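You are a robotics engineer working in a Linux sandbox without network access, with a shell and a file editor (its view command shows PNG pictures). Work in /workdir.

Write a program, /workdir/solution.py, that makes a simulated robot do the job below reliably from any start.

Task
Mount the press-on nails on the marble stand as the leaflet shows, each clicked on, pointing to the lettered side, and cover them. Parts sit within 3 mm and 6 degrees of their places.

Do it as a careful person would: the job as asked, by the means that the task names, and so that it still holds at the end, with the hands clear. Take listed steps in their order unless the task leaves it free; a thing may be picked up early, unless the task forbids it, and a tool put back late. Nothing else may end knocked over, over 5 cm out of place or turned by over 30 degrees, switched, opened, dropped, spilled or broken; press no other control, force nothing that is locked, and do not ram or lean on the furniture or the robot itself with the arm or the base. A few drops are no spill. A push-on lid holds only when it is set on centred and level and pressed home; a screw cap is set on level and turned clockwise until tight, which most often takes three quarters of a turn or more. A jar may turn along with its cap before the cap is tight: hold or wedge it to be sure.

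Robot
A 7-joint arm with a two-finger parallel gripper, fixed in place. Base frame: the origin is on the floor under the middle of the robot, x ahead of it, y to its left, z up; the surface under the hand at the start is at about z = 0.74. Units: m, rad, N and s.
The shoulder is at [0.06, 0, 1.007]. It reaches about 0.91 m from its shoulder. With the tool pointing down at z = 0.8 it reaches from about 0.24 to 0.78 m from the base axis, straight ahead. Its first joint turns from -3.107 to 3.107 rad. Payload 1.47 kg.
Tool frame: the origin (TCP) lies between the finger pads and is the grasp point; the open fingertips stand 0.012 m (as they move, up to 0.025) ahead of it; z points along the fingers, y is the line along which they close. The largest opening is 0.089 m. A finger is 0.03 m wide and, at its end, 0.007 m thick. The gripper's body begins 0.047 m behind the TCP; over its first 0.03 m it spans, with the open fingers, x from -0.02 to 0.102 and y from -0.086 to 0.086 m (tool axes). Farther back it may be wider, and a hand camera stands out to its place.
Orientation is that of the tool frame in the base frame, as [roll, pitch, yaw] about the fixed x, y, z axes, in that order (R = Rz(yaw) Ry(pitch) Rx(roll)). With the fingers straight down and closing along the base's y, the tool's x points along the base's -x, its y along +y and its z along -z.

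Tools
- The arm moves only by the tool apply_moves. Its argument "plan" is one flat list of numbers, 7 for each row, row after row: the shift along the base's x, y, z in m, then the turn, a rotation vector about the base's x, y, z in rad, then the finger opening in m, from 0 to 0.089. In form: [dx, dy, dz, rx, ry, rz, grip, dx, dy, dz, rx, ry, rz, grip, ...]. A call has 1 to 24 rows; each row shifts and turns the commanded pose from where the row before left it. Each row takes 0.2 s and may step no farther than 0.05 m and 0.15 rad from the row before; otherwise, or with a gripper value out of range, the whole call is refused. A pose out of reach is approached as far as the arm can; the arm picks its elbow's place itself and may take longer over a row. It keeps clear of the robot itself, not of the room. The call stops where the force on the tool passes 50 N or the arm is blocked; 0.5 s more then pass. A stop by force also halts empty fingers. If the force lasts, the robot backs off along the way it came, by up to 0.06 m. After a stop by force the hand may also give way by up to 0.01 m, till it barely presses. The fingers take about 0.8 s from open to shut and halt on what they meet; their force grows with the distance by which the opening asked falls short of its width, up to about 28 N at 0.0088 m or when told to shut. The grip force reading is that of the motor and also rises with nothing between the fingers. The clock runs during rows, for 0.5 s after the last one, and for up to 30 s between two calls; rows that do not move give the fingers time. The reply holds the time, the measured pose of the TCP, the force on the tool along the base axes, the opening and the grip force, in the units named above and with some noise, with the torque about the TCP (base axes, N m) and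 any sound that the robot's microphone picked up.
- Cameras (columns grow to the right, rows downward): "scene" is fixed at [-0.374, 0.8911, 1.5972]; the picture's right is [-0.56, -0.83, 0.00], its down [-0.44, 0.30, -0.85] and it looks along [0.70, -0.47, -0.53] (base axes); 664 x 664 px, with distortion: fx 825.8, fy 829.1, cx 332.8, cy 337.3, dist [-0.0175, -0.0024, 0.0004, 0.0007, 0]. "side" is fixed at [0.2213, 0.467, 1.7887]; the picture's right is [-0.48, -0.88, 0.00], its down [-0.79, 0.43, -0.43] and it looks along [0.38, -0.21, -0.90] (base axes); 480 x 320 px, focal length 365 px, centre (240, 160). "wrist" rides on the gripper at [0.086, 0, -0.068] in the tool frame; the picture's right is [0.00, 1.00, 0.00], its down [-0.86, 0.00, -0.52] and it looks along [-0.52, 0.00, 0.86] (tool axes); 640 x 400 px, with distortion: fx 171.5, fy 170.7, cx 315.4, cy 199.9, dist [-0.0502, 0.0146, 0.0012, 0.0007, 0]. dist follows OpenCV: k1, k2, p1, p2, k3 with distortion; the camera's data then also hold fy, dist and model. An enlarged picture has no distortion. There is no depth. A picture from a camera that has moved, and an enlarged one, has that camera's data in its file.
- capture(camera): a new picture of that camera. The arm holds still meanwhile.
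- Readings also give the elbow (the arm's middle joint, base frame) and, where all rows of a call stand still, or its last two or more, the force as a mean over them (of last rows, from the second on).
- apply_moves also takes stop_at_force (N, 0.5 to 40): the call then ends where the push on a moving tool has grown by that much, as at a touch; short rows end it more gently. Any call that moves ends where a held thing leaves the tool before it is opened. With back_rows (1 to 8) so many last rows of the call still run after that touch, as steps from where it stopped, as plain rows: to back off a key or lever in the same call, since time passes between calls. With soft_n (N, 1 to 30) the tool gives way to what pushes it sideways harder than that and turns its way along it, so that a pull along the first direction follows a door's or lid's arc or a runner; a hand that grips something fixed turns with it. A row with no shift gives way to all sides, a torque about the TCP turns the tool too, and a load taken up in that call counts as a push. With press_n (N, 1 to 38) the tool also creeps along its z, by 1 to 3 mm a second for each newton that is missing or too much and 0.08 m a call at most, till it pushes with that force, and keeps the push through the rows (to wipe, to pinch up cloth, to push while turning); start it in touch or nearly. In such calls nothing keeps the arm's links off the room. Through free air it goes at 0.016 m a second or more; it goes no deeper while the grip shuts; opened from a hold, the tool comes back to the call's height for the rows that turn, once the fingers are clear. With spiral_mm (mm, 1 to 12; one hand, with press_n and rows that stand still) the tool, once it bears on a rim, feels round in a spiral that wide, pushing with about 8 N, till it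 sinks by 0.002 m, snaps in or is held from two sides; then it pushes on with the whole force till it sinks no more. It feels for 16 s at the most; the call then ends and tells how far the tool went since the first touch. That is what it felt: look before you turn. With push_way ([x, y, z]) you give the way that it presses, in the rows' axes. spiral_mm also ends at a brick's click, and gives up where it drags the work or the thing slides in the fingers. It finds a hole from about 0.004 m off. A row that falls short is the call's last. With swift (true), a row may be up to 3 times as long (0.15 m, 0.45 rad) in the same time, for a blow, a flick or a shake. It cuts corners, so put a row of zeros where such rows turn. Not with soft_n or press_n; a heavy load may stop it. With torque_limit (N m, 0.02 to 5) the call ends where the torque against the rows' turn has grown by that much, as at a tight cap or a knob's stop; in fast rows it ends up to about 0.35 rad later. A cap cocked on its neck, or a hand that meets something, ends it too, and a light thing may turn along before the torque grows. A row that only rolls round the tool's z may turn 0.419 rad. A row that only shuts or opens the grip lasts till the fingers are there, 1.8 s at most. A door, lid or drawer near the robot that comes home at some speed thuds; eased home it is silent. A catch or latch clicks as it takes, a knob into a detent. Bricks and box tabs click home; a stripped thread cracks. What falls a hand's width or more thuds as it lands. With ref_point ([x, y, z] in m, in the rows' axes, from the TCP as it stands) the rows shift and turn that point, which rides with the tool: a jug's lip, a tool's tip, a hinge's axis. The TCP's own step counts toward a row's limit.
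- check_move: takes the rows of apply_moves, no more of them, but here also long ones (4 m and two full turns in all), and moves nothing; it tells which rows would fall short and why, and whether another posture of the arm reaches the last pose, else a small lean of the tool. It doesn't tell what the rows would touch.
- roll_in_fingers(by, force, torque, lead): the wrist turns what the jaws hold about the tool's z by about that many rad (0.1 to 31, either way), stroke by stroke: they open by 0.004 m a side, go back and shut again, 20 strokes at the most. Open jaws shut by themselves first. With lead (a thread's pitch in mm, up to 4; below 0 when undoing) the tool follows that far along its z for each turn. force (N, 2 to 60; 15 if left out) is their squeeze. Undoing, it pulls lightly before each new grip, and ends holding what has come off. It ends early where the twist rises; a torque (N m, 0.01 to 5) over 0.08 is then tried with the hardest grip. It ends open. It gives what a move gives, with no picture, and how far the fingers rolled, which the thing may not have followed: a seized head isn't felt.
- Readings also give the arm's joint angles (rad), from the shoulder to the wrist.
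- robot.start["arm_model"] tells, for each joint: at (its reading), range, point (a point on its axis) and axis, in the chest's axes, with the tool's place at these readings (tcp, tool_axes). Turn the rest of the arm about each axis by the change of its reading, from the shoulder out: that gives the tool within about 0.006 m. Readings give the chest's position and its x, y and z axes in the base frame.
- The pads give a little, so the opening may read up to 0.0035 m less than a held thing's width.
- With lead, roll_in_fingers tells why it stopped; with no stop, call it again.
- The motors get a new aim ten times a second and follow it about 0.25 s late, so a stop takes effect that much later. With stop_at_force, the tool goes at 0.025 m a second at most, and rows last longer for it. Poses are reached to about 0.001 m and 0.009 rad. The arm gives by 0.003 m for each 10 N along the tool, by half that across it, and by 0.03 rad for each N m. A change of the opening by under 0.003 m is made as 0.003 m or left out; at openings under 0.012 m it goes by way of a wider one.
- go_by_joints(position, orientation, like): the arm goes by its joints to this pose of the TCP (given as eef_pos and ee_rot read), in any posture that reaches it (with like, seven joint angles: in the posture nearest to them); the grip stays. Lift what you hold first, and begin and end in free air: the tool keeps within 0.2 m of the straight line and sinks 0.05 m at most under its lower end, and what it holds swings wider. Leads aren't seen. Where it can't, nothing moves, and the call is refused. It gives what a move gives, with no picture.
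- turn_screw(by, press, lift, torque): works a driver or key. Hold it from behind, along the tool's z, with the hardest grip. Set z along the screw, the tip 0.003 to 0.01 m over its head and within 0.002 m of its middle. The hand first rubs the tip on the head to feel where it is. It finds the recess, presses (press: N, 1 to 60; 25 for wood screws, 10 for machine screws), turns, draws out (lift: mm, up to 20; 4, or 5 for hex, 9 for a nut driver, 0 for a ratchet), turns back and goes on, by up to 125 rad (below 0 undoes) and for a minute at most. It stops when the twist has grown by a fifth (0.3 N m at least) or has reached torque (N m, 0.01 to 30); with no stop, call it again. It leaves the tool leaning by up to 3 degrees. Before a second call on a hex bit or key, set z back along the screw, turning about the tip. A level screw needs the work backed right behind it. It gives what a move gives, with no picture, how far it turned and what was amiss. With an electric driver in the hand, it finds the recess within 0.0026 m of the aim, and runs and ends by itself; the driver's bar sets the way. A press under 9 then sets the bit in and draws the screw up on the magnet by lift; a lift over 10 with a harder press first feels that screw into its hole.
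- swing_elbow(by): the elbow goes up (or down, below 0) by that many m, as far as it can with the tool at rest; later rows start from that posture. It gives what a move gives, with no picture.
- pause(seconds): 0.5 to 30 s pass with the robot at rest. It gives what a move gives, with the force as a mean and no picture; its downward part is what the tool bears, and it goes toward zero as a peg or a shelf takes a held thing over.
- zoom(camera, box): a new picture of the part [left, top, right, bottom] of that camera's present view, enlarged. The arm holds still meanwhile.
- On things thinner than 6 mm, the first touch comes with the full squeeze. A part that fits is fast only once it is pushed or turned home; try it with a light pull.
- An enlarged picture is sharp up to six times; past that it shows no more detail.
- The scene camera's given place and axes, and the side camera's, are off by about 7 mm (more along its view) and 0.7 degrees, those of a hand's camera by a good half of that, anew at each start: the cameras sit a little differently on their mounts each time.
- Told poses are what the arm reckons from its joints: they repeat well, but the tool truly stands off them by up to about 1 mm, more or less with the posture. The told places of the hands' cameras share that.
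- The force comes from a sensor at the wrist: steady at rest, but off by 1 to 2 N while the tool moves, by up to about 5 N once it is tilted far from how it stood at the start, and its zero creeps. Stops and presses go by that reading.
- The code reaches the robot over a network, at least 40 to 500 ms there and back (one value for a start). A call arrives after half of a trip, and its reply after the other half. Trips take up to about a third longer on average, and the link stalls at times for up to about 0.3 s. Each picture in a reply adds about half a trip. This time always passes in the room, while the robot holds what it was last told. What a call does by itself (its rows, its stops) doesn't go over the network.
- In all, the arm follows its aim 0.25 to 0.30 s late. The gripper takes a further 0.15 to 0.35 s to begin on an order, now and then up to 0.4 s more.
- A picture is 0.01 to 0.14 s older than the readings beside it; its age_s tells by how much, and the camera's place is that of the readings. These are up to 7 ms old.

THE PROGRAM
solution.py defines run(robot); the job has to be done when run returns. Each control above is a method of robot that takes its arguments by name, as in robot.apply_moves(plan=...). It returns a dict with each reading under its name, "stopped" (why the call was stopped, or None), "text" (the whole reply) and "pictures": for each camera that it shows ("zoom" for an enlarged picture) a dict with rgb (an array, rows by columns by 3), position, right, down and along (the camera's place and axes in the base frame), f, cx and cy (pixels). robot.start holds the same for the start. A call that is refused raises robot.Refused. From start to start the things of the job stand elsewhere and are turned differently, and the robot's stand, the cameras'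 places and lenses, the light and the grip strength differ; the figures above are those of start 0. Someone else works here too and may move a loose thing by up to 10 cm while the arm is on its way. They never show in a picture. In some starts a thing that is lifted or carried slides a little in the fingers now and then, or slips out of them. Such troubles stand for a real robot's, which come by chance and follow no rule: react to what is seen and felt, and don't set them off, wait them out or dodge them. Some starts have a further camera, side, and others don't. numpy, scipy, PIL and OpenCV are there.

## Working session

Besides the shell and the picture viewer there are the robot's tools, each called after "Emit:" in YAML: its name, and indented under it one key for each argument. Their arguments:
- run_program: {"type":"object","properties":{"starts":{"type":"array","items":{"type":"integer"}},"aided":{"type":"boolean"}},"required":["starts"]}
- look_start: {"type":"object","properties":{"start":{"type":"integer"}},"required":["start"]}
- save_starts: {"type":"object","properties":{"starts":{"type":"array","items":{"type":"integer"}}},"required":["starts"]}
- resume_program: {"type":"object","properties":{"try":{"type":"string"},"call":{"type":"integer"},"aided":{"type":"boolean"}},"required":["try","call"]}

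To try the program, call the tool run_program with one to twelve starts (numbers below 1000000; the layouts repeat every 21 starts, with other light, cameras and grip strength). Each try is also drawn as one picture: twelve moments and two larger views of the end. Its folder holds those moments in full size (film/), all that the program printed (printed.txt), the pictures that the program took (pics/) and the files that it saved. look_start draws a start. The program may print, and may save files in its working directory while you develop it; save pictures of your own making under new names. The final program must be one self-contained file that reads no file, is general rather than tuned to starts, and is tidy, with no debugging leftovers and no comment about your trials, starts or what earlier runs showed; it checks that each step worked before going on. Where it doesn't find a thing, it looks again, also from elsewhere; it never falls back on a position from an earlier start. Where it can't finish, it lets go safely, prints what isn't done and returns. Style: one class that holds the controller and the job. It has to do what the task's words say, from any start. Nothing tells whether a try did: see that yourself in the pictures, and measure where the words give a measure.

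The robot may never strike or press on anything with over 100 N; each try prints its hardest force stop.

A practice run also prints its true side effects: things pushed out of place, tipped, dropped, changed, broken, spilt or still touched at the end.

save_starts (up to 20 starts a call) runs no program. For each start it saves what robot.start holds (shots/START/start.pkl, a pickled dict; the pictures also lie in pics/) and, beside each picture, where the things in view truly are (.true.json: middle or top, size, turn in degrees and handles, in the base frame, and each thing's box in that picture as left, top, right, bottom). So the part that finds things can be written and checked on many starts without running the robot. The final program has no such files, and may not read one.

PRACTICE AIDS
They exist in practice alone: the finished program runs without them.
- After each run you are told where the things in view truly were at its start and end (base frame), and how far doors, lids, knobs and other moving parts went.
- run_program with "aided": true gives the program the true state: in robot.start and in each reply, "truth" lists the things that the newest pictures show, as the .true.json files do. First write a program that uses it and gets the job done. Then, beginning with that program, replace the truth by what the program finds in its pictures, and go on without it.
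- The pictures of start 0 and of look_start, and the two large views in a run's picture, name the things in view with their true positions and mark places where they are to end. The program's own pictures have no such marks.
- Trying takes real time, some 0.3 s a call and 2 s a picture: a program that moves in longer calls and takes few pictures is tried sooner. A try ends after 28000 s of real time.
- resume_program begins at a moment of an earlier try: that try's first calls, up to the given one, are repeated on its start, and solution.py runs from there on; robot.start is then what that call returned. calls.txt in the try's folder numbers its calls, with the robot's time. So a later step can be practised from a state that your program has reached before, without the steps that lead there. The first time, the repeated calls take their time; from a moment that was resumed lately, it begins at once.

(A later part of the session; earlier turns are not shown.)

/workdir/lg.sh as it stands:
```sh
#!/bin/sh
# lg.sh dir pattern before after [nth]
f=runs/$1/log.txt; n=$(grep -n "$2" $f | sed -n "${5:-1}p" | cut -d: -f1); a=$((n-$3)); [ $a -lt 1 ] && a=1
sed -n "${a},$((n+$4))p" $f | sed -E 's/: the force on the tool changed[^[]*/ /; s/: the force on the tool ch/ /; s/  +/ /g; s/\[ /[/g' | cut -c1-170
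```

Emit:
run_program:
  starts: [49,54,55,56,57,58,59,60,61,63,64,65]
  aided: true

```text
start 49: the program ran to its end; ended at 1924 s after 1588 calls; force stops 0; side effects: none; picture: runs/026_start49/film.png
truly, at the start (base frame, m): marble nail stand middle [0.538, 0.142, 0.753], turned -96.0 degrees; nail tip holder middle [0.552, 0.556, 0.771], turned 85.0 degrees; nail tip holder middle [0.786, 0.409, 0.763], turned -114.0 degrees; nail tip holder middle [0.527, 0.478, 0.771], turned -82.0 degrees; nail tip holder middle [0.65, 0.363, 0.763], turned 42.0 degrees; nail tip holder middle [0.454, 0.474, 0.749], turned -81.0 degrees; clear dust cover middle [0.648, 0.176, 0.782], turned -93.0 degrees; red press-on nail middle [0.64, -0.221, 0.748], turned 2.0 degrees; pink press-on nail middle [0.58, -0.056, 0.754], turned -134.0 degrees; white press-on nail middle [0.634, -0.328, 0.748], turned -44.0 degrees; purple press-on nail middle [0.538, -0.145, 0.756], turned -90.0 degrees; blue press-on nail middle [0.623, -0.188, 0.746], turned -112.0 degrees; nail tip board middle [0.55, -0.145, 0.747], turned -90.0 degrees
truly, at the end (base frame, m): marble nail stand middle [0.538, 0.142, 0.753], turned -96.0 degrees; nail tip holder middle [0.539, 0.143, 0.783], turned -132.0 degrees; nail tip holder middle [0.543, 0.186, 0.783], turned 109.0 degrees; nail tip holder middle [0.529, 0.055, 0.783], turned 9.0 degrees; nail tip holder middle [0.534, 0.098, 0.783], turned 81.0 degrees; nail tip holder middle [0.548, 0.229, 0.783], turned -152.0 degrees; clear dust cover middle [0.61, 0.156, 0.768], turned -95.0 degrees; red press-on nail middle [0.545, 0.229, 0.807], turned -95.0 degrees; pink press-on nail middle [0.541, 0.186, 0.807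], turned -97.0 degrees; white press-on nail middle [0.536, 0.143, 0.807], turned -96.0 degrees; purple press-on nail middle [0.532, 0.098, 0.807], turned -96.0 degrees; blue press-on nail middle [0.527, 0.055, 0.807], turned -93.0 degrees; nail display leaflet middle [0.834, 0.12, 0.873], turned -99.0 degrees; nail tip board middle [0.55, -0.145, 0.747], turned -90.0 degrees; tip holder board middle [0.537, 0.479, 0.744], turned -82.0 degrees
Setback: the holder slipped out of the fingers.
Setback: the blue nail slipped out of the fingers.
Setback: the blue nail was not gripped well.
Setback: the blue nail was not gripped well.
Setback: the blue nail was not gripped well.
Setback: the cover slipped out of the fingers.
Setback: the cover cannot be reached.
Setback: the cover cannot be reached.
Setback: the cover cannot be reached.
Setback: the hand met something on its way.
Setback: the cover cannot be reached.
Not done: the cover is not on.
t 1924 calls 1579 pics 206 cpu 151

start 54: the program ran to its end; ended at 1533 s after 1230 calls; force stops 0; side effects: none; picture: runs/026_start54/film.png
truly, at the start (base frame, m): marble nail stand middle [0.545, 0.068, 0.753], turned -85.0 degrees; nail tip holder middle [0.529, 0.426, 0.771], turned 59.0 degrees; nail tip holder middle [0.723, 0.306, 0.763], turned 126.0 degrees; nail tip holder middle [0.54, 0.355, 0.771], turned -90.0 degrees; nail tip holder middle [0.65, 0.33, 0.763], turned -31.0 degrees; nail tip holder middle [0.665, 0.504, 0.763], turned -44.0 degrees; clear dust cover middle [0.64, 0.055, 0.782], turned -90.0 degrees; red press-on nail middle [0.702, -0.326, 0.748], turned -59.0 degrees; pink press-on nail middle [0.633, -0.184, 0.748], turned 98.0 degrees; white press-on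 nail middle [0.661, -0.403, 0.748], turned -178.0 degrees; purple press-on nail middle [0.538, -0.245, 0.756], turned -90.0 degrees; blue press-on nail middle [0.559, -0.149, 0.754], turned -81.0 degrees; nail display leaflet middle [0.811, 0.03, 0.873], turned -98.0 degrees; nail tip board middle [0.55, -0.245, 0.747], turned -90.0 degrees; tip holder board middle [0.55, 0.355, 0.744], turned -90.0 degrees
truly, at the end (base frame, m): marble nail stand middle [0.545, 0.068, 0.753], turned -85.0 degrees; nail tip holder middle [0.549, 0.024, 0.783], turned 35.0 degrees; nail tip holder middle [0.54, 0.112, 0.783], turned 176.0 degrees; nail tip holder middle [0.553, -0.02, 0.783], turned -54.0 degrees; nail tip holder middle [0.545, 0.069, 0.783], turned -11.0 degrees; nail tip holder middle [0.537, 0.156, 0.783], turned 120.0 degrees; clear dust cover middle [0.545, 0.068, 0.802], turned -85.0 degrees; red press-on nail middle [0.535, 0.156, 0.807], turned -87.0 degrees; pink press-on nail middle [0.538, 0.112, 0.807], turned -85.0 degrees; white press-on nail middle [0.542, 0.068, 0.807], turned -86.0 degrees; purple press-on nail middle [0.547, 0.023, 0.807], turned -85.0 degrees; blue press-on nail middle [0.55, -0.02, 0.807], turned -85.0 degrees; nail display leaflet middle [0.811, 0.03, 0.873], turned -98.0 degrees; tip holder board middle [0.55, 0.355, 0.744], turned -90.0 degrees; nail tip board middle [0.55, -0.245, 0.747], turned -90.0 degrees
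Setback: not found: red.
The nails are mounted and covered.
t 1533 calls 1228 pics 153 cpu 80

start 55: the program ran to its end; ended at 1311 s after 1079 calls; force stops 0; side effects: none; picture: runs/026_start55/film.png
truly, at the start (base frame, m): marble nail stand middle [0.52, 0.002, 0.753], turned -91.0 degrees; nail tip holder middle [0.691, 0.51, 0.763], turned 132.0 degrees; nail tip holder middle [0.654, 0.229, 0.763], turned 47.0 degrees; nail tip holder middle [0.53, 0.288, 0.771], turned -83.0 degrees; nail tip holder middle [0.56, 0.154, 0.771], turned 77.0 degrees; nail tip holder middle [0.625, 0.476, 0.763], turned 105.0 degrees; clear dust cover middle [0.623, 0.007, 0.782], turned -93.0 degrees; red press-on nail middle [0.724, -0.221, 0.748], turned 120.0 degrees; pink press-on nail middle [0.448, -0.085, 0.748], turned 38.0 degrees; white press-on nail middle [0.634, -0.375, 0.748], turned 56.0 degrees; purple press-on nail middle [0.538, -0.295, 0.756], turned -90.0 degrees; blue press-on nail middle [0.467, -0.252, 0.746], turned 77.0 degrees; nail tip board middle [0.55, -0.295, 0.747], turned -90.0 degrees; nail display leaflet middle [0.804, 0.042, 0.873], turned -96.0 degrees
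truly, at the end (base frame, m): marble nail stand middle [0.52, 0.002, 0.753], turned -91.0 degrees; nail tip holder middle [0.522, 0.09, 0.783], turned 36.0 degrees; nail tip holder middle [0.519, 0.003, 0.783], turned 14.0 degrees; nail tip holder middle [0.519, -0.042, 0.783], turned -130.0 degrees; nail tip holder middle [0.518, -0.086, 0.783], turned -32.0 degrees; nail tip holder middle [0.521, 0.046, 0.783], turned -81.0 degrees; clear dust cover middle [0.52, 0.001, 0.802], turned -92.0 degrees; red press-on nail middle [0.519, 0.09, 0.807], turned -91.0 degrees; pink press-on nail middle [0.518, 0.046, 0.807], turned -89.0 degrees; white press-on nail middle [0.517, 0.003, 0.807], turned -93.0 degrees; purple press-on nail middle [0.517, -0.041, 0.807], turned -91.0 degrees; blue press-on nail middle [0.516, -0.086, 0.807], turned -91.0 degrees; nail display leaflet middle [0.804, 0.042, 0.873], turned -96.0 degrees; tip holder board middle [0.54, 0.289, 0.744], turned -83.0 degrees; nail tip board middle [0.55, -0.295, 0.747], turned -90.0 degrees
truly, parts that move: noodle press thickness dial turns from 0 (shut) to 100 (open) degrees: 0 at the start, 0 to 0 on the way, 0 at the end
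The nails are mounted and covered.
t 1310 calls 1073 pics 136 cpu 66

start 56: the program ran to its end; ended at 1819 s after 1307 calls; force stops 0; side effects: none; picture: runs/026_start56/film.png
truly, at the start (base frame, m): marble nail stand middle [0.521, 0.013, 0.753], turned -83.0 degrees; nail tip holder middle [0.575, 0.209, 0.771], turned 150.0 degrees; nail tip holder middle [0.357, 0.189, 0.763], turned -163.0 degrees; nail tip holder middle [0.54, 0.305, 0.771], turned -90.0 degrees; nail tip holder middle [0.614, 0.535, 0.763], turned -77.0 degrees; nail tip holder middle [0.634, 0.231, 0.763], turned -99.0 degrees; clear dust cover middle [0.644, -0.002, 0.782], turned -99.0 degrees; red press-on nail middle [0.74, -0.304, 0.748], turned -59.0 degrees; pink press-on nail middle [0.568, -0.337, 0.754], turned -73.0 degrees; white press-on nail middle [0.671, -0.289, 0.748], turned -79.0 degrees; purple press-on nail middle [0.538, -0.295, 0.756], turned -90.0 degrees; blue press-on nail middle [0.483, -0.184, 0.746], turned -74.0 degrees; nail tip board middle [0.55, -0.295, 0.747], turned -90.0 degrees
truly, at the end (base frame, m): marble nail stand middle [0.521, 0.013, 0.753], turned -83.0 degrees; nail tip holder middle [0.51, 0.101, 0.783], turned 123.0 degrees; nail tip holder middle [0.531, -0.074, 0.783], turned -177.0 degrees; nail tip holder middle [0.525, -0.03, 0.783], turned -158.0 degrees; nail tip holder middle [0.515, 0.057, 0.783], turned 131.0 degrees; nail tip holder middle [0.521, 0.013, 0.783], turned 17.0 degrees; clear dust cover middle [0.521, 0.013, 0.802], turned -84.0 degrees; red press-on nail middle [0.508, 0.101, 0.807], turned -83.0 degrees; pink press-on nail middle [0.513, 0.057, 0.807], turned -83.0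 degrees; white press-on nail middle [0.519, 0.013, 0.807], turned -83.0 degrees; purple press-on nail middle [0.523, -0.03, 0.807], turned -83.0 degrees; blue press-on nail middle [0.529, -0.074, 0.807], turned -85.0 degrees; nail display leaflet middle [0.844, 0.035, 0.873], turned -78.0 degrees; tip holder board middle [0.55, 0.305, 0.744], turned -90.0 degrees; nail tip board middle [0.55, -0.295, 0.747], turned -90.0 degrees
Setback: the holder slipped out of the fingers.
Setback: the white nail is no longer where it was.
Setback: the place for the red nail is not as it should be.
The nails are mounted and covered.
t 1819 calls 1304 pics 164 cpu 78

start 57: the program ran to its end; ended at 1510 s after 1159 calls; force stops 0; side effects: none; picture: runs/026_start57/film.png
truly, at the start (base frame, m): marble nail stand middle [0.54, 0.019, 0.753], turned -91.0 degrees; nail tip holder middle [0.38, 0.286, 0.763], turned -110.0 degrees; nail tip holder middle [0.679, 0.194, 0.763], turned -123.0 degrees; nail tip holder middle [0.561, 0.303, 0.771], turned -89.0 degrees; nail tip holder middle [0.661, 0.434, 0.763], turned -147.0 degrees; nail tip holder middle [0.545, 0.39, 0.771], turned 88.0 degrees; clear dust cover middle [0.642, 0.01, 0.782], turned -99.0 degrees; red press-on nail middle [0.663, -0.531, 0.748], turned -89.0 degrees; pink press-on nail middle [0.616, -0.207, 0.748], turned 28.0 degrees; white press-on nail middle [0.701, -0.284, 0.748], turned -82.0 degrees; purple press-on nail middle [0.538, -0.295, 0.756], turned -90.0 degrees; blue press-on nail middle [0.551, -0.141, 0.747], turned 122.0 degrees; tip holder board middle [0.571, 0.303, 0.744], turned -89.0 degrees
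truly, at the end (base frame, m): marble nail stand middle [0.54, 0.019, 0.753], turned -91.0 degrees; nail tip holder middle [0.539, -0.07, 0.783], turned 144.0 degrees; nail tip holder middle [0.54, 0.063, 0.783], turned -153.0 degrees; nail tip holder middle [0.539, -0.026, 0.783], turned -134.0 degrees; nail tip holder middle [0.541, 0.107, 0.783], turned 10.0 degrees; nail tip holder middle [0.54, 0.019, 0.783], turned 43.0 degrees; clear dust cover middle [0.541, 0.019, 0.802], turned -91.0 degrees; red press-on nail middle [0.539, 0.107, 0.807], turned -90.0 degrees; pink press-on nail middle [0.538, 0.063, 0.807], turned -92.0 degrees; white press-on nail middle [0.538, 0.019, 0.807], turned -90.0 degrees; purple press-on nail middle [0.536, -0.026, 0.807], turned -91.0 degrees; blue press-on nail middle [0.537, -0.07, 0.807], turned -89.0 degrees; nail display leaflet middle [0.835, 0.006, 0.873], turned -99.0 degrees; tip holder board middle [0.571, 0.303, 0.744], turned -89.0 degrees; nail tip board middle [0.55, -0.295, 0.747], turned -90.0 degrees
truly, parts that move: noodle press thickness dial turns from 0 (shut) to 100 (open) degrees: 0 at the start, 0 to 0 on the way, 0 at the end
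The nails are mounted and covered.
t 1510 calls 1153 pics 137 cpu 69

start 58: the program ran to its end; ended at 1142 s after 973 calls; force stops 0; side effects: none; picture: runs/026_start58/film.png
truly, at the start (base frame, m): marble nail stand middle [0.544, 0.009, 0.753], turned -89.0 degrees; nail tip holder middle [0.485, 0.174, 0.763], turned -84.0 degrees; nail tip holder middle [0.711, 0.286, 0.763], turned 73.0 degrees; nail tip holder middle [0.563, 0.309, 0.771], turned -91.0 degrees; nail tip holder middle [0.374, 0.35, 0.763], turned -20.0 degrees; nail tip holder middle [0.676, 0.236, 0.763], turned -85.0 degrees; clear dust cover middle [0.654, 0.007, 0.782], turned -95.0 degrees; red press-on nail middle [0.66, -0.3, 0.748], turned -105.0 degrees; pink press-on nail middle [0.45, 0.048, 0.748], turned 117.0 degrees; white press-on nail middle [0.752, -0.288, 0.748], turned 159.0 degrees; purple press-on nail middle [0.538, -0.295, 0.756], turned -90.0 degrees; blue press-on nail middle [0.384, -0.06, 0.746], turned 158.0 degrees; nail tip board middle [0.55, -0.295, 0.747], turned -90.0 degrees
truly, at the end (base frame, m): marble nail stand middle [0.544, 0.009, 0.753], turned -89.0 degrees; nail tip holder middle [0.546, -0.079, 0.783], turned -159.0 degrees; nail tip holder middle [0.542, 0.097, 0.783], turned 31.0 degrees; nail tip holder middle [0.543, 0.009, 0.783], turned -136.0 degrees; nail tip holder middle [0.544, -0.035, 0.783], turned -78.0 degrees; nail tip holder middle [0.542, 0.053, 0.783], turned -114.0 degrees; clear dust cover middle [0.543, 0.009, 0.802], turned -89.0 degrees; red press-on nail middle [0.54, 0.097, 0.807], turned -89.0 degrees; pink press-on nail middle [0.54, 0.053, 0.807], turned -89.0 degrees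; white press-on nail middle [0.541, 0.009, 0.807], turned -89.0 degrees; purple press-on nail middle [0.541, -0.035, 0.807], turned -89.0 degrees; blue press-on nail middle [0.544, -0.079, 0.807], turned -91.0 degrees; nail display leaflet middle [0.84, -0.028, 0.873], turned -96.0 degrees; tip holder board middle [0.573, 0.309, 0.744], turned -91.0 degrees; nail tip board middle [0.55, -0.295, 0.747], turned -90.0 degrees
truly, parts that move: noodle press thickness dial turns from 0 (shut) to 100 (open) degrees: 0 at the start, 0 to 0 on the way, 0 at the end
The nails are mounted and covered.
t 1142 calls 968 pics 127 cpu 56

start 59: the program ran to its end; ended at 1752 s after 1149 calls; force stops 0; side effects: none; picture: runs/026_start59/film.png
truly, at the start (base frame, m): marble nail stand middle [0.551, 0.149, 0.753], turned -92.0 degrees; nail tip holder middle [0.472, 0.345, 0.763], turned -106.0 degrees; nail tip holder middle [0.732, 0.455, 0.763], turned 103.0 degrees; nail tip holder middle [0.54, 0.455, 0.771], turned -90.0 degrees; nail tip holder middle [0.409, 0.483, 0.763], turned -165.0 degrees; nail tip holder middle [0.636, 0.381, 0.749], turned -77.0 degrees; clear dust cover middle [0.652, 0.155, 0.782], turned -91.0 degrees; red press-on nail middle [0.644, -0.206, 0.748], turned 169.0 degrees; pink press-on nail middle [0.454, 0.143, 0.748], turned -31.0 degrees; white press-on nail middle [0.645, -0.291, 0.748], turned 102.0 degrees; purple press-on nail middle [0.538, -0.145, 0.756], turned -90.0 degrees; blue press-on nail middle [0.611, -0.109, 0.75], turned 5.0 degrees; nail tip board middle [0.55, -0.145, 0.747], turned -90.0 degrees; nail display leaflet middle [0.832, 0.118, 0.873], turned -84.0 degrees
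truly, at the end (base frame, m): marble nail stand middle [0.551, 0.149, 0.753], turned -92.0 degrees; nail tip holder middle [0.548, 0.062, 0.783], turned -62.0 degrees; nail tip holder middle [0.553, 0.193, 0.783], turned -92.0 degrees; nail tip holder middle [0.551, 0.149, 0.783], turned -93.0 degrees; nail tip holder middle [0.549, 0.105, 0.783], turned -151.0 degrees; nail tip holder middle [0.555, 0.237, 0.783], turned 128.0 degrees; clear dust cover middle [0.552, 0.149, 0.802], turned -93.0 degrees; red press-on nail middle [0.553, 0.237, 0.807], turned -93.0 degrees; pink press-on nail middle [0.551, 0.193, 0.807], turned -95.0 degrees; white press-on nail middle [0.548, 0.149, 0.807], turned -91.0 degrees; purple press-on nail middle [0.547, 0.105, 0.807], turned -92.0 degrees; blue press-on nail middle [0.546, 0.062, 0.807], turned -94.0 degrees; nail display leaflet middle [0.832, 0.118, 0.873], turned -84.0 degrees; nail tip board middle [0.55, -0.145, 0.747], turned -90.0 degrees; tip holder board middle [0.55, 0.455, 0.744], turned -90.0 degrees
truly, parts that move: noodle press thickness dial turns from 0 (shut) to 100 (open) degrees: 0 at the start, 0 to 0 on the way, 0 at the end
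Setback: the cover is no longer where it was.
The nails are mounted and covered.
t 1752 calls 1141 pics 151 cpu 74

start 60: the program ran to its end; ended at 1505 s after 977 calls; force stops 0; side effects: none; picture: runs/026_start60/film.png
truly, at the start (base frame, m): marble nail stand middle [0.531, 0.158, 0.753], turned -96.0 degrees; nail tip holder middle [0.686, 0.348, 0.763], turned 65.0 degrees; nail tip holder middle [0.774, 0.434, 0.763], turned 150.0 degrees; nail tip holder middle [0.535, 0.455, 0.771], turned -88.0 degrees; nail tip holder middle [0.433, 0.477, 0.763], turned -10.0 degrees; nail tip holder middle [0.574, 0.374, 0.771], turned -13.0 degrees; clear dust cover middle [0.657, 0.162, 0.782], turned -99.0 degrees; red press-on nail middle [0.653, -0.01, 0.748], turned -161.0 degrees; pink press-on nail middle [0.372, 0.047, 0.748], turned -173.0 degrees; white press-on nail middle [0.716, -0.231, 0.748], turned -84.0 degrees; purple press-on nail middle [0.538, -0.145, 0.756], turned -90.0 degrees; blue press-on nail middle [0.427, 0.143, 0.746], turned -12.0 degrees; nail tip board middle [0.55, -0.145, 0.747], turned -90.0 degrees
truly, at the end (base frame, m): marble nail stand middle [0.531, 0.158, 0.753], turned -96.0 degrees; nail tip holder middle [0.536, 0.202, 0.783], turned 74.0 degrees; nail tip holder middle [0.54, 0.246, 0.783], turned 164.0 degrees; nail tip holder middle [0.531, 0.158, 0.783], turned -126.0 degrees; nail tip holder middle [0.523, 0.07, 0.783], turned 87.0 degrees; nail tip holder middle [0.527, 0.115, 0.783], turned -5.0 degrees; clear dust cover middle [0.532, 0.157, 0.802], turned -96.0 degrees; red press-on nail middle [0.537, 0.246, 0.807], turned -96.0 degrees; pink press-on nail middle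 [0.534, 0.202, 0.807], turned -96.0 degrees; white press-on nail middle [0.528, 0.158, 0.807], turned -96.0 degrees; purple press-on nail middle [0.525, 0.115, 0.807], turned -95.0 degrees; blue press-on nail middle [0.521, 0.07, 0.807], turned -97.0 degrees; nail display leaflet middle [0.826, 0.151, 0.873], turned -93.0 degrees; tip holder board middle [0.545, 0.455, 0.744], turned -88.0 degrees; nail tip board middle [0.55, -0.145, 0.747], turned -90.0 degrees
truly, parts that move: noodle press thickness dial turns from 0 (shut) to 100 (open) degrees: 0 at the start, 0 to 0 on the way, 0 at the end
The nails are mounted and covered.
t 1505 calls 976 pics 132 cpu 60

start 61: the program ran to its end; ended at 1366 s after 983 calls; force stops 0; side effects: none; picture: runs/026_start61/film.png
truly, at the start (base frame, m): marble nail stand middle [0.53, -0.047, 0.753], turned -87.0 degrees; nail tip holder middle [0.687, 0.265, 0.763], turned -22.0 degrees; nail tip holder middle [0.648, 0.186, 0.763], turned -117.0 degrees; nail tip holder middle [0.54, 0.255, 0.771], turned -90.0 degrees; nail tip holder middle [0.591, 0.366, 0.771], turned -96.0 degrees; nail tip holder middle [0.361, 0.181, 0.763], turned -12.0 degrees; clear dust cover middle [0.651, -0.054, 0.782], turned -84.0 degrees; red press-on nail middle [0.774, -0.328, 0.748], turned 104.0 degrees; pink press-on nail middle [0.594, -0.329, 0.754], turned 79.0 degrees; white press-on nail middle [0.687, -0.29, 0.748], turned 179.0 degrees; purple press-on nail middle [0.538, -0.345, 0.756], turned -90.0 degrees; blue press-on nail middle [0.429, -0.094, 0.746], turned 84.0 degrees; tip holder board middle [0.55, 0.255, 0.744], turned -90.0 degrees
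truly, at the end (base frame, m): marble nail stand middle [0.53, -0.047, 0.753], turned -87.0 degrees; nail tip holder middle [0.527, 0.041, 0.783], turned -64.0 degrees; nail tip holder middle [0.53, -0.048, 0.783], turned -160.0 degrees; nail tip holder middle [0.532, -0.091, 0.783], turned -134.0 degrees; nail tip holder middle [0.529, -0.003, 0.783], turned -153.0 degrees; nail tip holder middle [0.535, -0.135, 0.783], turned -160.0 degrees; clear dust cover middle [0.53, -0.047, 0.802], turned -87.0 degrees; red press-on nail middle [0.524, 0.041, 0.807], turned -88.0 degrees; pink press-on nail middle [0.526, -0.003, 0.807], turned -88.0 degrees; white press-on nail middle [0.527, -0.048, 0.807], turned -87.0 degrees; purple press-on nail middle [0.529, -0.091, 0.807], turned -87.0 degrees; blue press-on nail middle [0.533, -0.135, 0.807], turned -87.0 degrees; nail display leaflet middle [0.836, -0.018, 0.873], turned -81.0 degrees; nail tip board middle [0.55, -0.345, 0.747], turned -90.0 degrees; tip holder board middle [0.55, 0.255, 0.744], turned -90.0 degrees
truly, parts that move: noodle press thickness dial turns from 0 (shut) to 100 (open) degrees: 0 at the start, 0 to 0 on the way, 0 at the end
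The nails are mounted and covered.
t 1366 calls 981 pics 126 cpu 52

start 63: the program ran to its end; ended at 1293 s after 1099 calls; force stops 0; side effects: none; picture: runs/026_start63/film.png
truly, at the start (base frame, m): marble nail stand middle [0.512, 0.156, 0.753], turned -86.0 degrees; nail tip holder middle [0.464, 0.522, 0.749], turned 89.0 degrees; nail tip holder middle [0.477, 0.578, 0.763], turned 12.0 degrees; nail tip holder middle [0.54, 0.455, 0.771], turned -90.0 degrees; nail tip holder middle [0.596, 0.674, 0.763], turned -117.0 degrees; nail tip holder middle [0.471, 0.437, 0.749], turned -94.0 degrees; clear dust cover middle [0.628, 0.17, 0.782], turned -95.0 degrees; red press-on nail middle [0.583, -0.226, 0.756], turned -26.0 degrees; pink press-on nail middle [0.587, -0.152, 0.754], turned -87.0 degrees; white press-on nail middle [0.716, -0.173, 0.748], turned -109.0 degrees; purple press-on nail middle [0.538, -0.145, 0.756], turned -90.0 degrees; blue press-on nail middle [0.428, -0.076, 0.746], turned 125.0 degrees; nail tip board middle [0.55, -0.145, 0.747], turned -90.0 degrees; nail display leaflet middle [0.817, 0.191, 0.873], turned -83.0 degrees
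truly, at the end (base frame, m): marble nail stand middle [0.512, 0.156, 0.753], turned -86.0 degrees; nail tip holder middle [0.505, 0.244, 0.783], turned 174.0 degrees; nail tip holder middle [0.515, 0.112, 0.783], turned 2.0 degrees; nail tip holder middle [0.519, 0.069, 0.783], turned -72.0 degrees; nail tip holder middle [0.511, 0.157, 0.783], turned -6.0 degrees; nail tip holder middle [0.509, 0.2, 0.783], turned -29.0 degrees; clear dust cover middle [0.512, 0.155, 0.802], turned -85.0 degrees; red press-on nail middle [0.502, 0.244, 0.807], turned -84.0 degrees; pink press-on nail middle [0.506, 0.2, 0.807], turned -87.0 degrees; white press-on nail middle [0.509, 0.156, 0.807], turned -85.0 degrees; purple press-on nail middle [0.513, 0.112, 0.807], turned -86.0 degrees; blue press-on nail middle [0.517, 0.069, 0.807], turned -87.0 degrees; nail display leaflet middle [0.817, 0.191, 0.873], turned -83.0 degrees; tip holder board middle [0.55, 0.455, 0.744], turned -90.0 degrees; nail tip board middle [0.55, -0.145, 0.747], turned -90.0 degrees
Setback: the blue nail slipped out of the fingers.
The nails are mounted and covered.
t 1293 calls 1098 pics 141 cpu 67

start 64: the program ran to its end; ended at 1300 s after 1077 calls; force stops 0; side effects: none; picture: runs/026_start64/film.png
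truly, at the start (base frame, m): marble nail stand middle [0.552, 0.1, 0.753], turned -89.0 degrees; nail tip holder middle [0.46, 0.28, 0.763], turned 23.0 degrees; nail tip holder middle [0.483, 0.502, 0.749], turned -91.0 degrees; nail tip holder middle [0.553, 0.385, 0.771], turned -94.0 degrees; nail tip holder middle [0.732, 0.351, 0.763], turned -154.0 degrees; nail tip holder middle [0.477, 0.375, 0.749], turned -83.0 degrees; clear dust cover middle [0.64, 0.105, 0.782], turned -90.0 degrees; red press-on nail middle [0.599, -0.331, 0.756], turned -73.0 degrees; pink press-on nail middle [0.441, 0.094, 0.748], turned 116.0 degrees; white press-on nail middle [0.608, -0.277, 0.756], turned 176.0 degrees; purple press-on nail middle [0.554, -0.215, 0.756], turned -91.0 degrees; blue press-on nail middle [0.585, -0.176, 0.754], turned 13.0 degrees; nail tip board middle [0.566, -0.215, 0.747], turned -91.0 degrees
truly, at the end (base frame, m): marble nail stand middle [0.552, 0.1, 0.753], turned -89.0 degrees; nail tip holder middle [0.554, 0.013, 0.783], turned 69.0 degrees; nail tip holder middle [0.549, 0.188, 0.783], turned -164.0 degrees; nail tip holder middle [0.553, 0.056, 0.783], turned -81.0 degrees; nail tip holder middle [0.552, 0.1, 0.783], turned 10.0 degrees; nail tip holder middle [0.551, 0.145, 0.783], turned -137.0 degrees; clear dust cover middle [0.553, 0.1, 0.802], turned -89.0 degrees; red press-on nail middle [0.547, 0.188, 0.807], turned -89.0 degrees; pink press-on nail middle [0.549, 0.145, 0.807], turned -89.0 degrees; white press-on nail middle [0.549, 0.1, 0.807], turned -89.0 degrees; purple press-on nail middle [0.551, 0.056, 0.807], turned -88.0 degrees; blue press-on nail middle [0.552, 0.013, 0.807], turned -90.0 degrees;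 nail display leaflet middle [0.838, 0.092, 0.873], turned -97.0 degrees; tip holder board middle [0.563, 0.384, 0.744], turned -94.0 degrees; nail tip board middle [0.566, -0.215, 0.747], turned -91.0 degrees
truly, parts that move: noodle press thickness dial turns from 0 (shut) to 100 (open) degrees: 0 at the start, 0 to 0 on the way, 0 at the end
The nails are mounted and covered.
t 1300 calls 1068 pics 133 cpu 62

start 65: the program ran to its end; ended at 1647 s after 1097 calls; force stops 0; side effects: none; picture: runs/026_start65/film.png
truly, at the start (base frame, m): marble nail stand middle [0.535, -0.011, 0.753], turned -86.0 degrees; nail tip holder middle [0.543, 0.24, 0.771], turned 101.0 degrees; nail tip holder middle [0.653, 0.208, 0.763], turned 3.0 degrees; nail tip holder middle [0.519, 0.283, 0.771], turned -90.0 degrees; nail tip holder middle [0.745, 0.258, 0.763], turned 96.0 degrees; nail tip holder middle [0.62, 0.435, 0.763], turned -67.0 degrees; clear dust cover middle [0.642, -0.001, 0.782], turned -92.0 degrees; red press-on nail middle [0.767, -0.256, 0.748], turned 135.0 degrees; pink press-on nail middle [0.454, -0.118, 0.748], turned -8.0 degrees; white press-on nail middle [0.576, -0.413, 0.756], turned -144.0 degrees; purple press-on nail middle [0.545, -0.295, 0.756], turned -92.0 degrees; blue press-on nail middle [0.533, -0.227, 0.754], turned -140.0 degrees; tip holder board middle [0.529, 0.283, 0.744], turned -90.0 degrees
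truly, at the end (base frame, m): marble nail stand middle [0.535, -0.011, 0.753], turned -86.0 degrees; nail tip holder middle [0.538, -0.056, 0.783], turned 61.0 degrees; nail tip holder middle [0.535, -0.012, 0.783], turned -37.0 degrees; nail tip holder middle [0.542, -0.099, 0.783], turned -178.0 degrees; nail tip holder middle [0.528, 0.076, 0.783], turned -180.0 degrees; nail tip holder middle [0.532, 0.033, 0.783], turned -121.0 degrees; clear dust cover middle [0.536, -0.01, 0.802], turned -86.0 degrees; red press-on nail middle [0.525, 0.076, 0.807], turned -86.0 degrees; pink press-on nail middle [0.53, 0.032, 0.807], turned -85.0 degrees; white press-on nail middle [0.533, -0.012, 0.807], turned -85.0 degrees; purple press-on nail middle [0.536, -0.056, 0.807], turned -85.0 degrees; blue press-on nail middle [0.54, -0.1, 0.807], turned -85.0 degrees; nail display leaflet middle [0.813, 0.002, 0.873], turned -82.0 degrees; nail tip board middle [0.558, -0.294, 0.747], turned -92.0 degrees; tip holder board middle [0.529, 0.283, 0.744], turned -90.0 degrees
truly, parts that move: noodle press thickness dial turns from 0 (shut) to 100 (open) degrees: 0 at the start, 0 to 0 on the way, 0 at the end
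The nails are mounted and covered.
t 1647 calls 1094 pics 133 cpu 66
```

```bash
cd /workdir; ./lg.sh 026_start49 "cover slipped" 8 62 | grep -v -E "reach |REFUSED|fit board" | uniq; ls runs/026_start49/film | tail -3
```

```text
1685.3 #1385 refit v162 <cover [644.7 179.5 734.6] rpy[0. 0. -93.1] s0.79> d [-0.26 0.02 0. ] [0. 0. -0.4]
1685.3 #1386 face_cover v163 <cover [644.5 179.5 734.6] rpy[0. 0. -92.7] s0.79> w1.45 d [-0.2 0.01 0. ] [0. 0. 0.4]
1692.9 #1392 feel_down 5.3 False [0.1 -0.2 -5.6] [0.3 -0.3 0.2]
1694.3 #1393 hold [0.01 0.04 93.68] w16.0 <cover [644.5 179.3 734.6] rpy[-0.2 -0. -92.7] s0.88>
1695.5 #1394 insert 0
1697.0 #1395 ! None the held thing left the tool; the comm [644.6 179.9 894.9] [0.3 -0.3 0. ] w0.0
1697.0 #1395 SETBACK the cover slipped out of the fingers
1697.0 #1395 let_go
1697.0 #1395 search
1697.4 #1396 ! None row 1: the held thing left the tool; t [644.6 179.9 894.7] [0.2 -0.1 0.1] w0.0
1701.8 #1400 inspect [cover] [574.7 183.1 786.3]
1708.0 #1407 recognise [v165 v166] <cover [565.4 149.7 710.3] rpy[-23.8 -1. -19.9] s0.45> d [-0.64 -4.3 -8.67] 
1708.0 #1407 recognise [v165 v166] <cover [520.9 149.4 744.9] rpy[54.5 22.2 105.5] s0.49> d [0.05 -1.27 -2.38] 
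1708.0 #1408 face_cover v167 <cover [650.2 155.4 764.3] rpy[90. -0. -95.1] s0.00> w0.51 d [1.61 -5.17 0. ] [-0. -0. -95.1]
1708.0 #1408 mount <cover [650.2 155.4 764.3] rpy[90. -0. -95.1] s0.00>
1708.0 #1408 plan <cover [650.2 155.4 764.3] rpy[90. -0. -95.1] s0.00>
1708.0 #1408 make_room <cover [650.2 155.4 764.3] rpy[90. -0. -95.1] s0.00>
1708.0 #1408 nudge <cover [650.2 155.4 764.3] rpy[90. -0. -95.1] s0.00>
1708.0 #1408 SETBACK the cover cannot be reached
1708.0 #1408 let_go
1708.0 #1408 search
1716.2 #1413 inspect [cover] [574.9 181.8 786.3]
1721.3 #1419 recognise [v169 v170] <cover [549.5 148.5 719. ] rpy[-31.9 11.3 -23.2] s0.41> d [1.38 -3.28 -6.9 ] 
1721.3 #1419 recognise [v169 v170] <cover [639.4 168.6 747.5] rpy[58.8 -4.9 -99.5] s0.53> d [1.49 -0.89 -2. ] 
1721.3 #1420 face_cover v171 <cover [649.7 156.4 764.3] rpy[90. -0. -95.9] s0.00> w0.45 d [1.38 -3.16 0. ] [-0. -0. -95.9]
1729.7 #1426 recognise [v172 v173] <cover [569.3 163.5 713.4] rpy[-11.3 8.7 20.6] s0.41> d [-4.55 -1.3 -6.37] 
1729.7 #1426 recognise [v172 v173] <cover [625.5 166.5 735.1] rpy[42.5 -2.5 -105.1] s0.55> d [-1.88 -0.47 -2.11] 
1729.7 #1427 face_cover v174 <cover [642.5 154.8 764.3] rpy[90. -0. -95.7] s0.00> w0.48 d [6.66 -11.19 0. ] [-0. -0. -95.7]
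1738.2 #1433 recognise [v175 v176] <cover [571.8 178.6 712.9] rpy[-0.7 1.5 -8.6] s0.37> d [-6.47 1.57 -6.5 ] 
1738.2 #1433 recognise [v175 v176] <cover [543.5 197.4 718.2] rpy[28.1 -0.3 60.9] s0.43> d [-6.08 2.21 -10.03] 
1738.2 #1434 face_cover v177 <cover [634.2 171.3 764.3] rpy[90. -0. -95.4] s0.00> w0.51 d [-4.3 -10.16 0. ] [-0. -0. -95.4]
1738.2 #1434 mount <cover [634.2 171.3 764.3] rpy[90. -0. -95.4] s0.00>
1738.2 #1434 plan <cover [634.2 171.3 764.3] rpy[90. -0. -95.4] s0.00>
1738.2 #1434 make_room <cover [634.2 171.3 764.3] rpy[90. -0. -95.4] s0.00>
1738.2 #1434 nudge <cover [634.2 171.3 764.3] rpy[90. -0. -95.4] s0.00>
1738.2 #1434 SETBACK the cover cannot be reached
1738.2 #1434 let_go
1738.2 #1434 search
1745.2 #1439 inspect [cover] [573.7 177.4 786.3]
1750.3 #1445 recognise [v179 v180] <cover [575.1 185.2 714.7] rpy[4.1 0.9 -11.2] s0.34> d [-0.68 -0.01 4.79] 
1750.3 #1445 recognise [v179 v180] <cover [548.8 196.4 720.4] rpy[26.1 0.4 59. ] s0.45> d [1.43 0.23 3.06] 
1750.3 #1446 face_cover v181 <cover [647.3 170.3 764.3] rpy[90. -0. -95.4] s0.00> w0.45 d [8.23 -6.32 0. ] [-0. -0. -95.4]
1758.8 #1452 recognise [v182 v183] <cover [575.7 153.8 714.5] rpy[-19.7 6.7 22.3] s0.39> d [-2.88 -2.47 -5.59] 
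1758.8 #1452 recognise [v182 v183] <cover [630.8 164.8 739.4] rpy[49.1 -3.7 -104.4] s0.59> d [0.09 -0.85 -1.72] 
1758.8 #1452 note <cover [630.8 164.8 739.4] rpy[49.1 -3.7 -104.4] s0.59> [v182 v183]
1758.8 #1452 -> False cpu 0.0
1758.8 #1453 face_cover v184 <cover [637.5 169.1 764.3] rpy[90. -0. -95.4] s0.00> w0.54 d [-0.57 5.58 0. ] [-0. -0. -95.4]
1758.8 #1453 mount <cover [637.5 169.1 764.3] rpy[90. -0. -95.4] s0.00>
1758.8 #1453 plan <cover [637.5 169.1 764.3] rpy[90. -0. -95.4] s0.00>
1758.8 #1453 make_room <cover [637.5 169.1 764.3] rpy[90. -0. -95.4] s0.00>
1758.8 #1453 nudge <cover [637.5 169.1 764.3] rpy[90. -0. -95.4] s0.00>
1758.8 #1453 SETBACK the cover cannot be reached
1758.8 #1453 let_go
1758.8 #1453 search
1766.0 #1458 inspect [cover] [575.1 180.8 786.3]
1771.0 #1464 recognise [v186 v187] <cover [576.2 143.6 707.3] rpy[-23.3 9. 27. ] s0.47> d [-4.01 -5.49 -8.87] 
1771.0 #1464 recognise [v186 v187] <cover [622.2 152.6 728.8] rpy[42.2 11. -133.5] s0.60> d [2.02 -0.68 -0.95] 
1771.0 #1464 note <cover [622.2 152.6 728.8] rpy[42.2 11. -133.5] s0.60> [v186 v187]
1771.0 #1465 face_cover v188 <cover [619.6 151.7 727.2] rpy[34.3 -28.3 -86.9] s0.60> w0.37 d [-2.51 -0.95 -1.55] [-34.9 21.6 43.5]
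1771.0 #1465 -> False cpu 0.2
1771.0 #1466 face_cover v189 <cover [652.5 161. 764.3] rpy[90. -0. -95.1] s0.00> w0.63 d [6.98 -0.56 0. ] [0. -0. -95.1]
1771.0 #1466 mount <cover [652.5 161. 764.3] rpy[90. -0. -95.1] s0.00>
09_1307s.png
10_1607s.png
11_1924s.png
```

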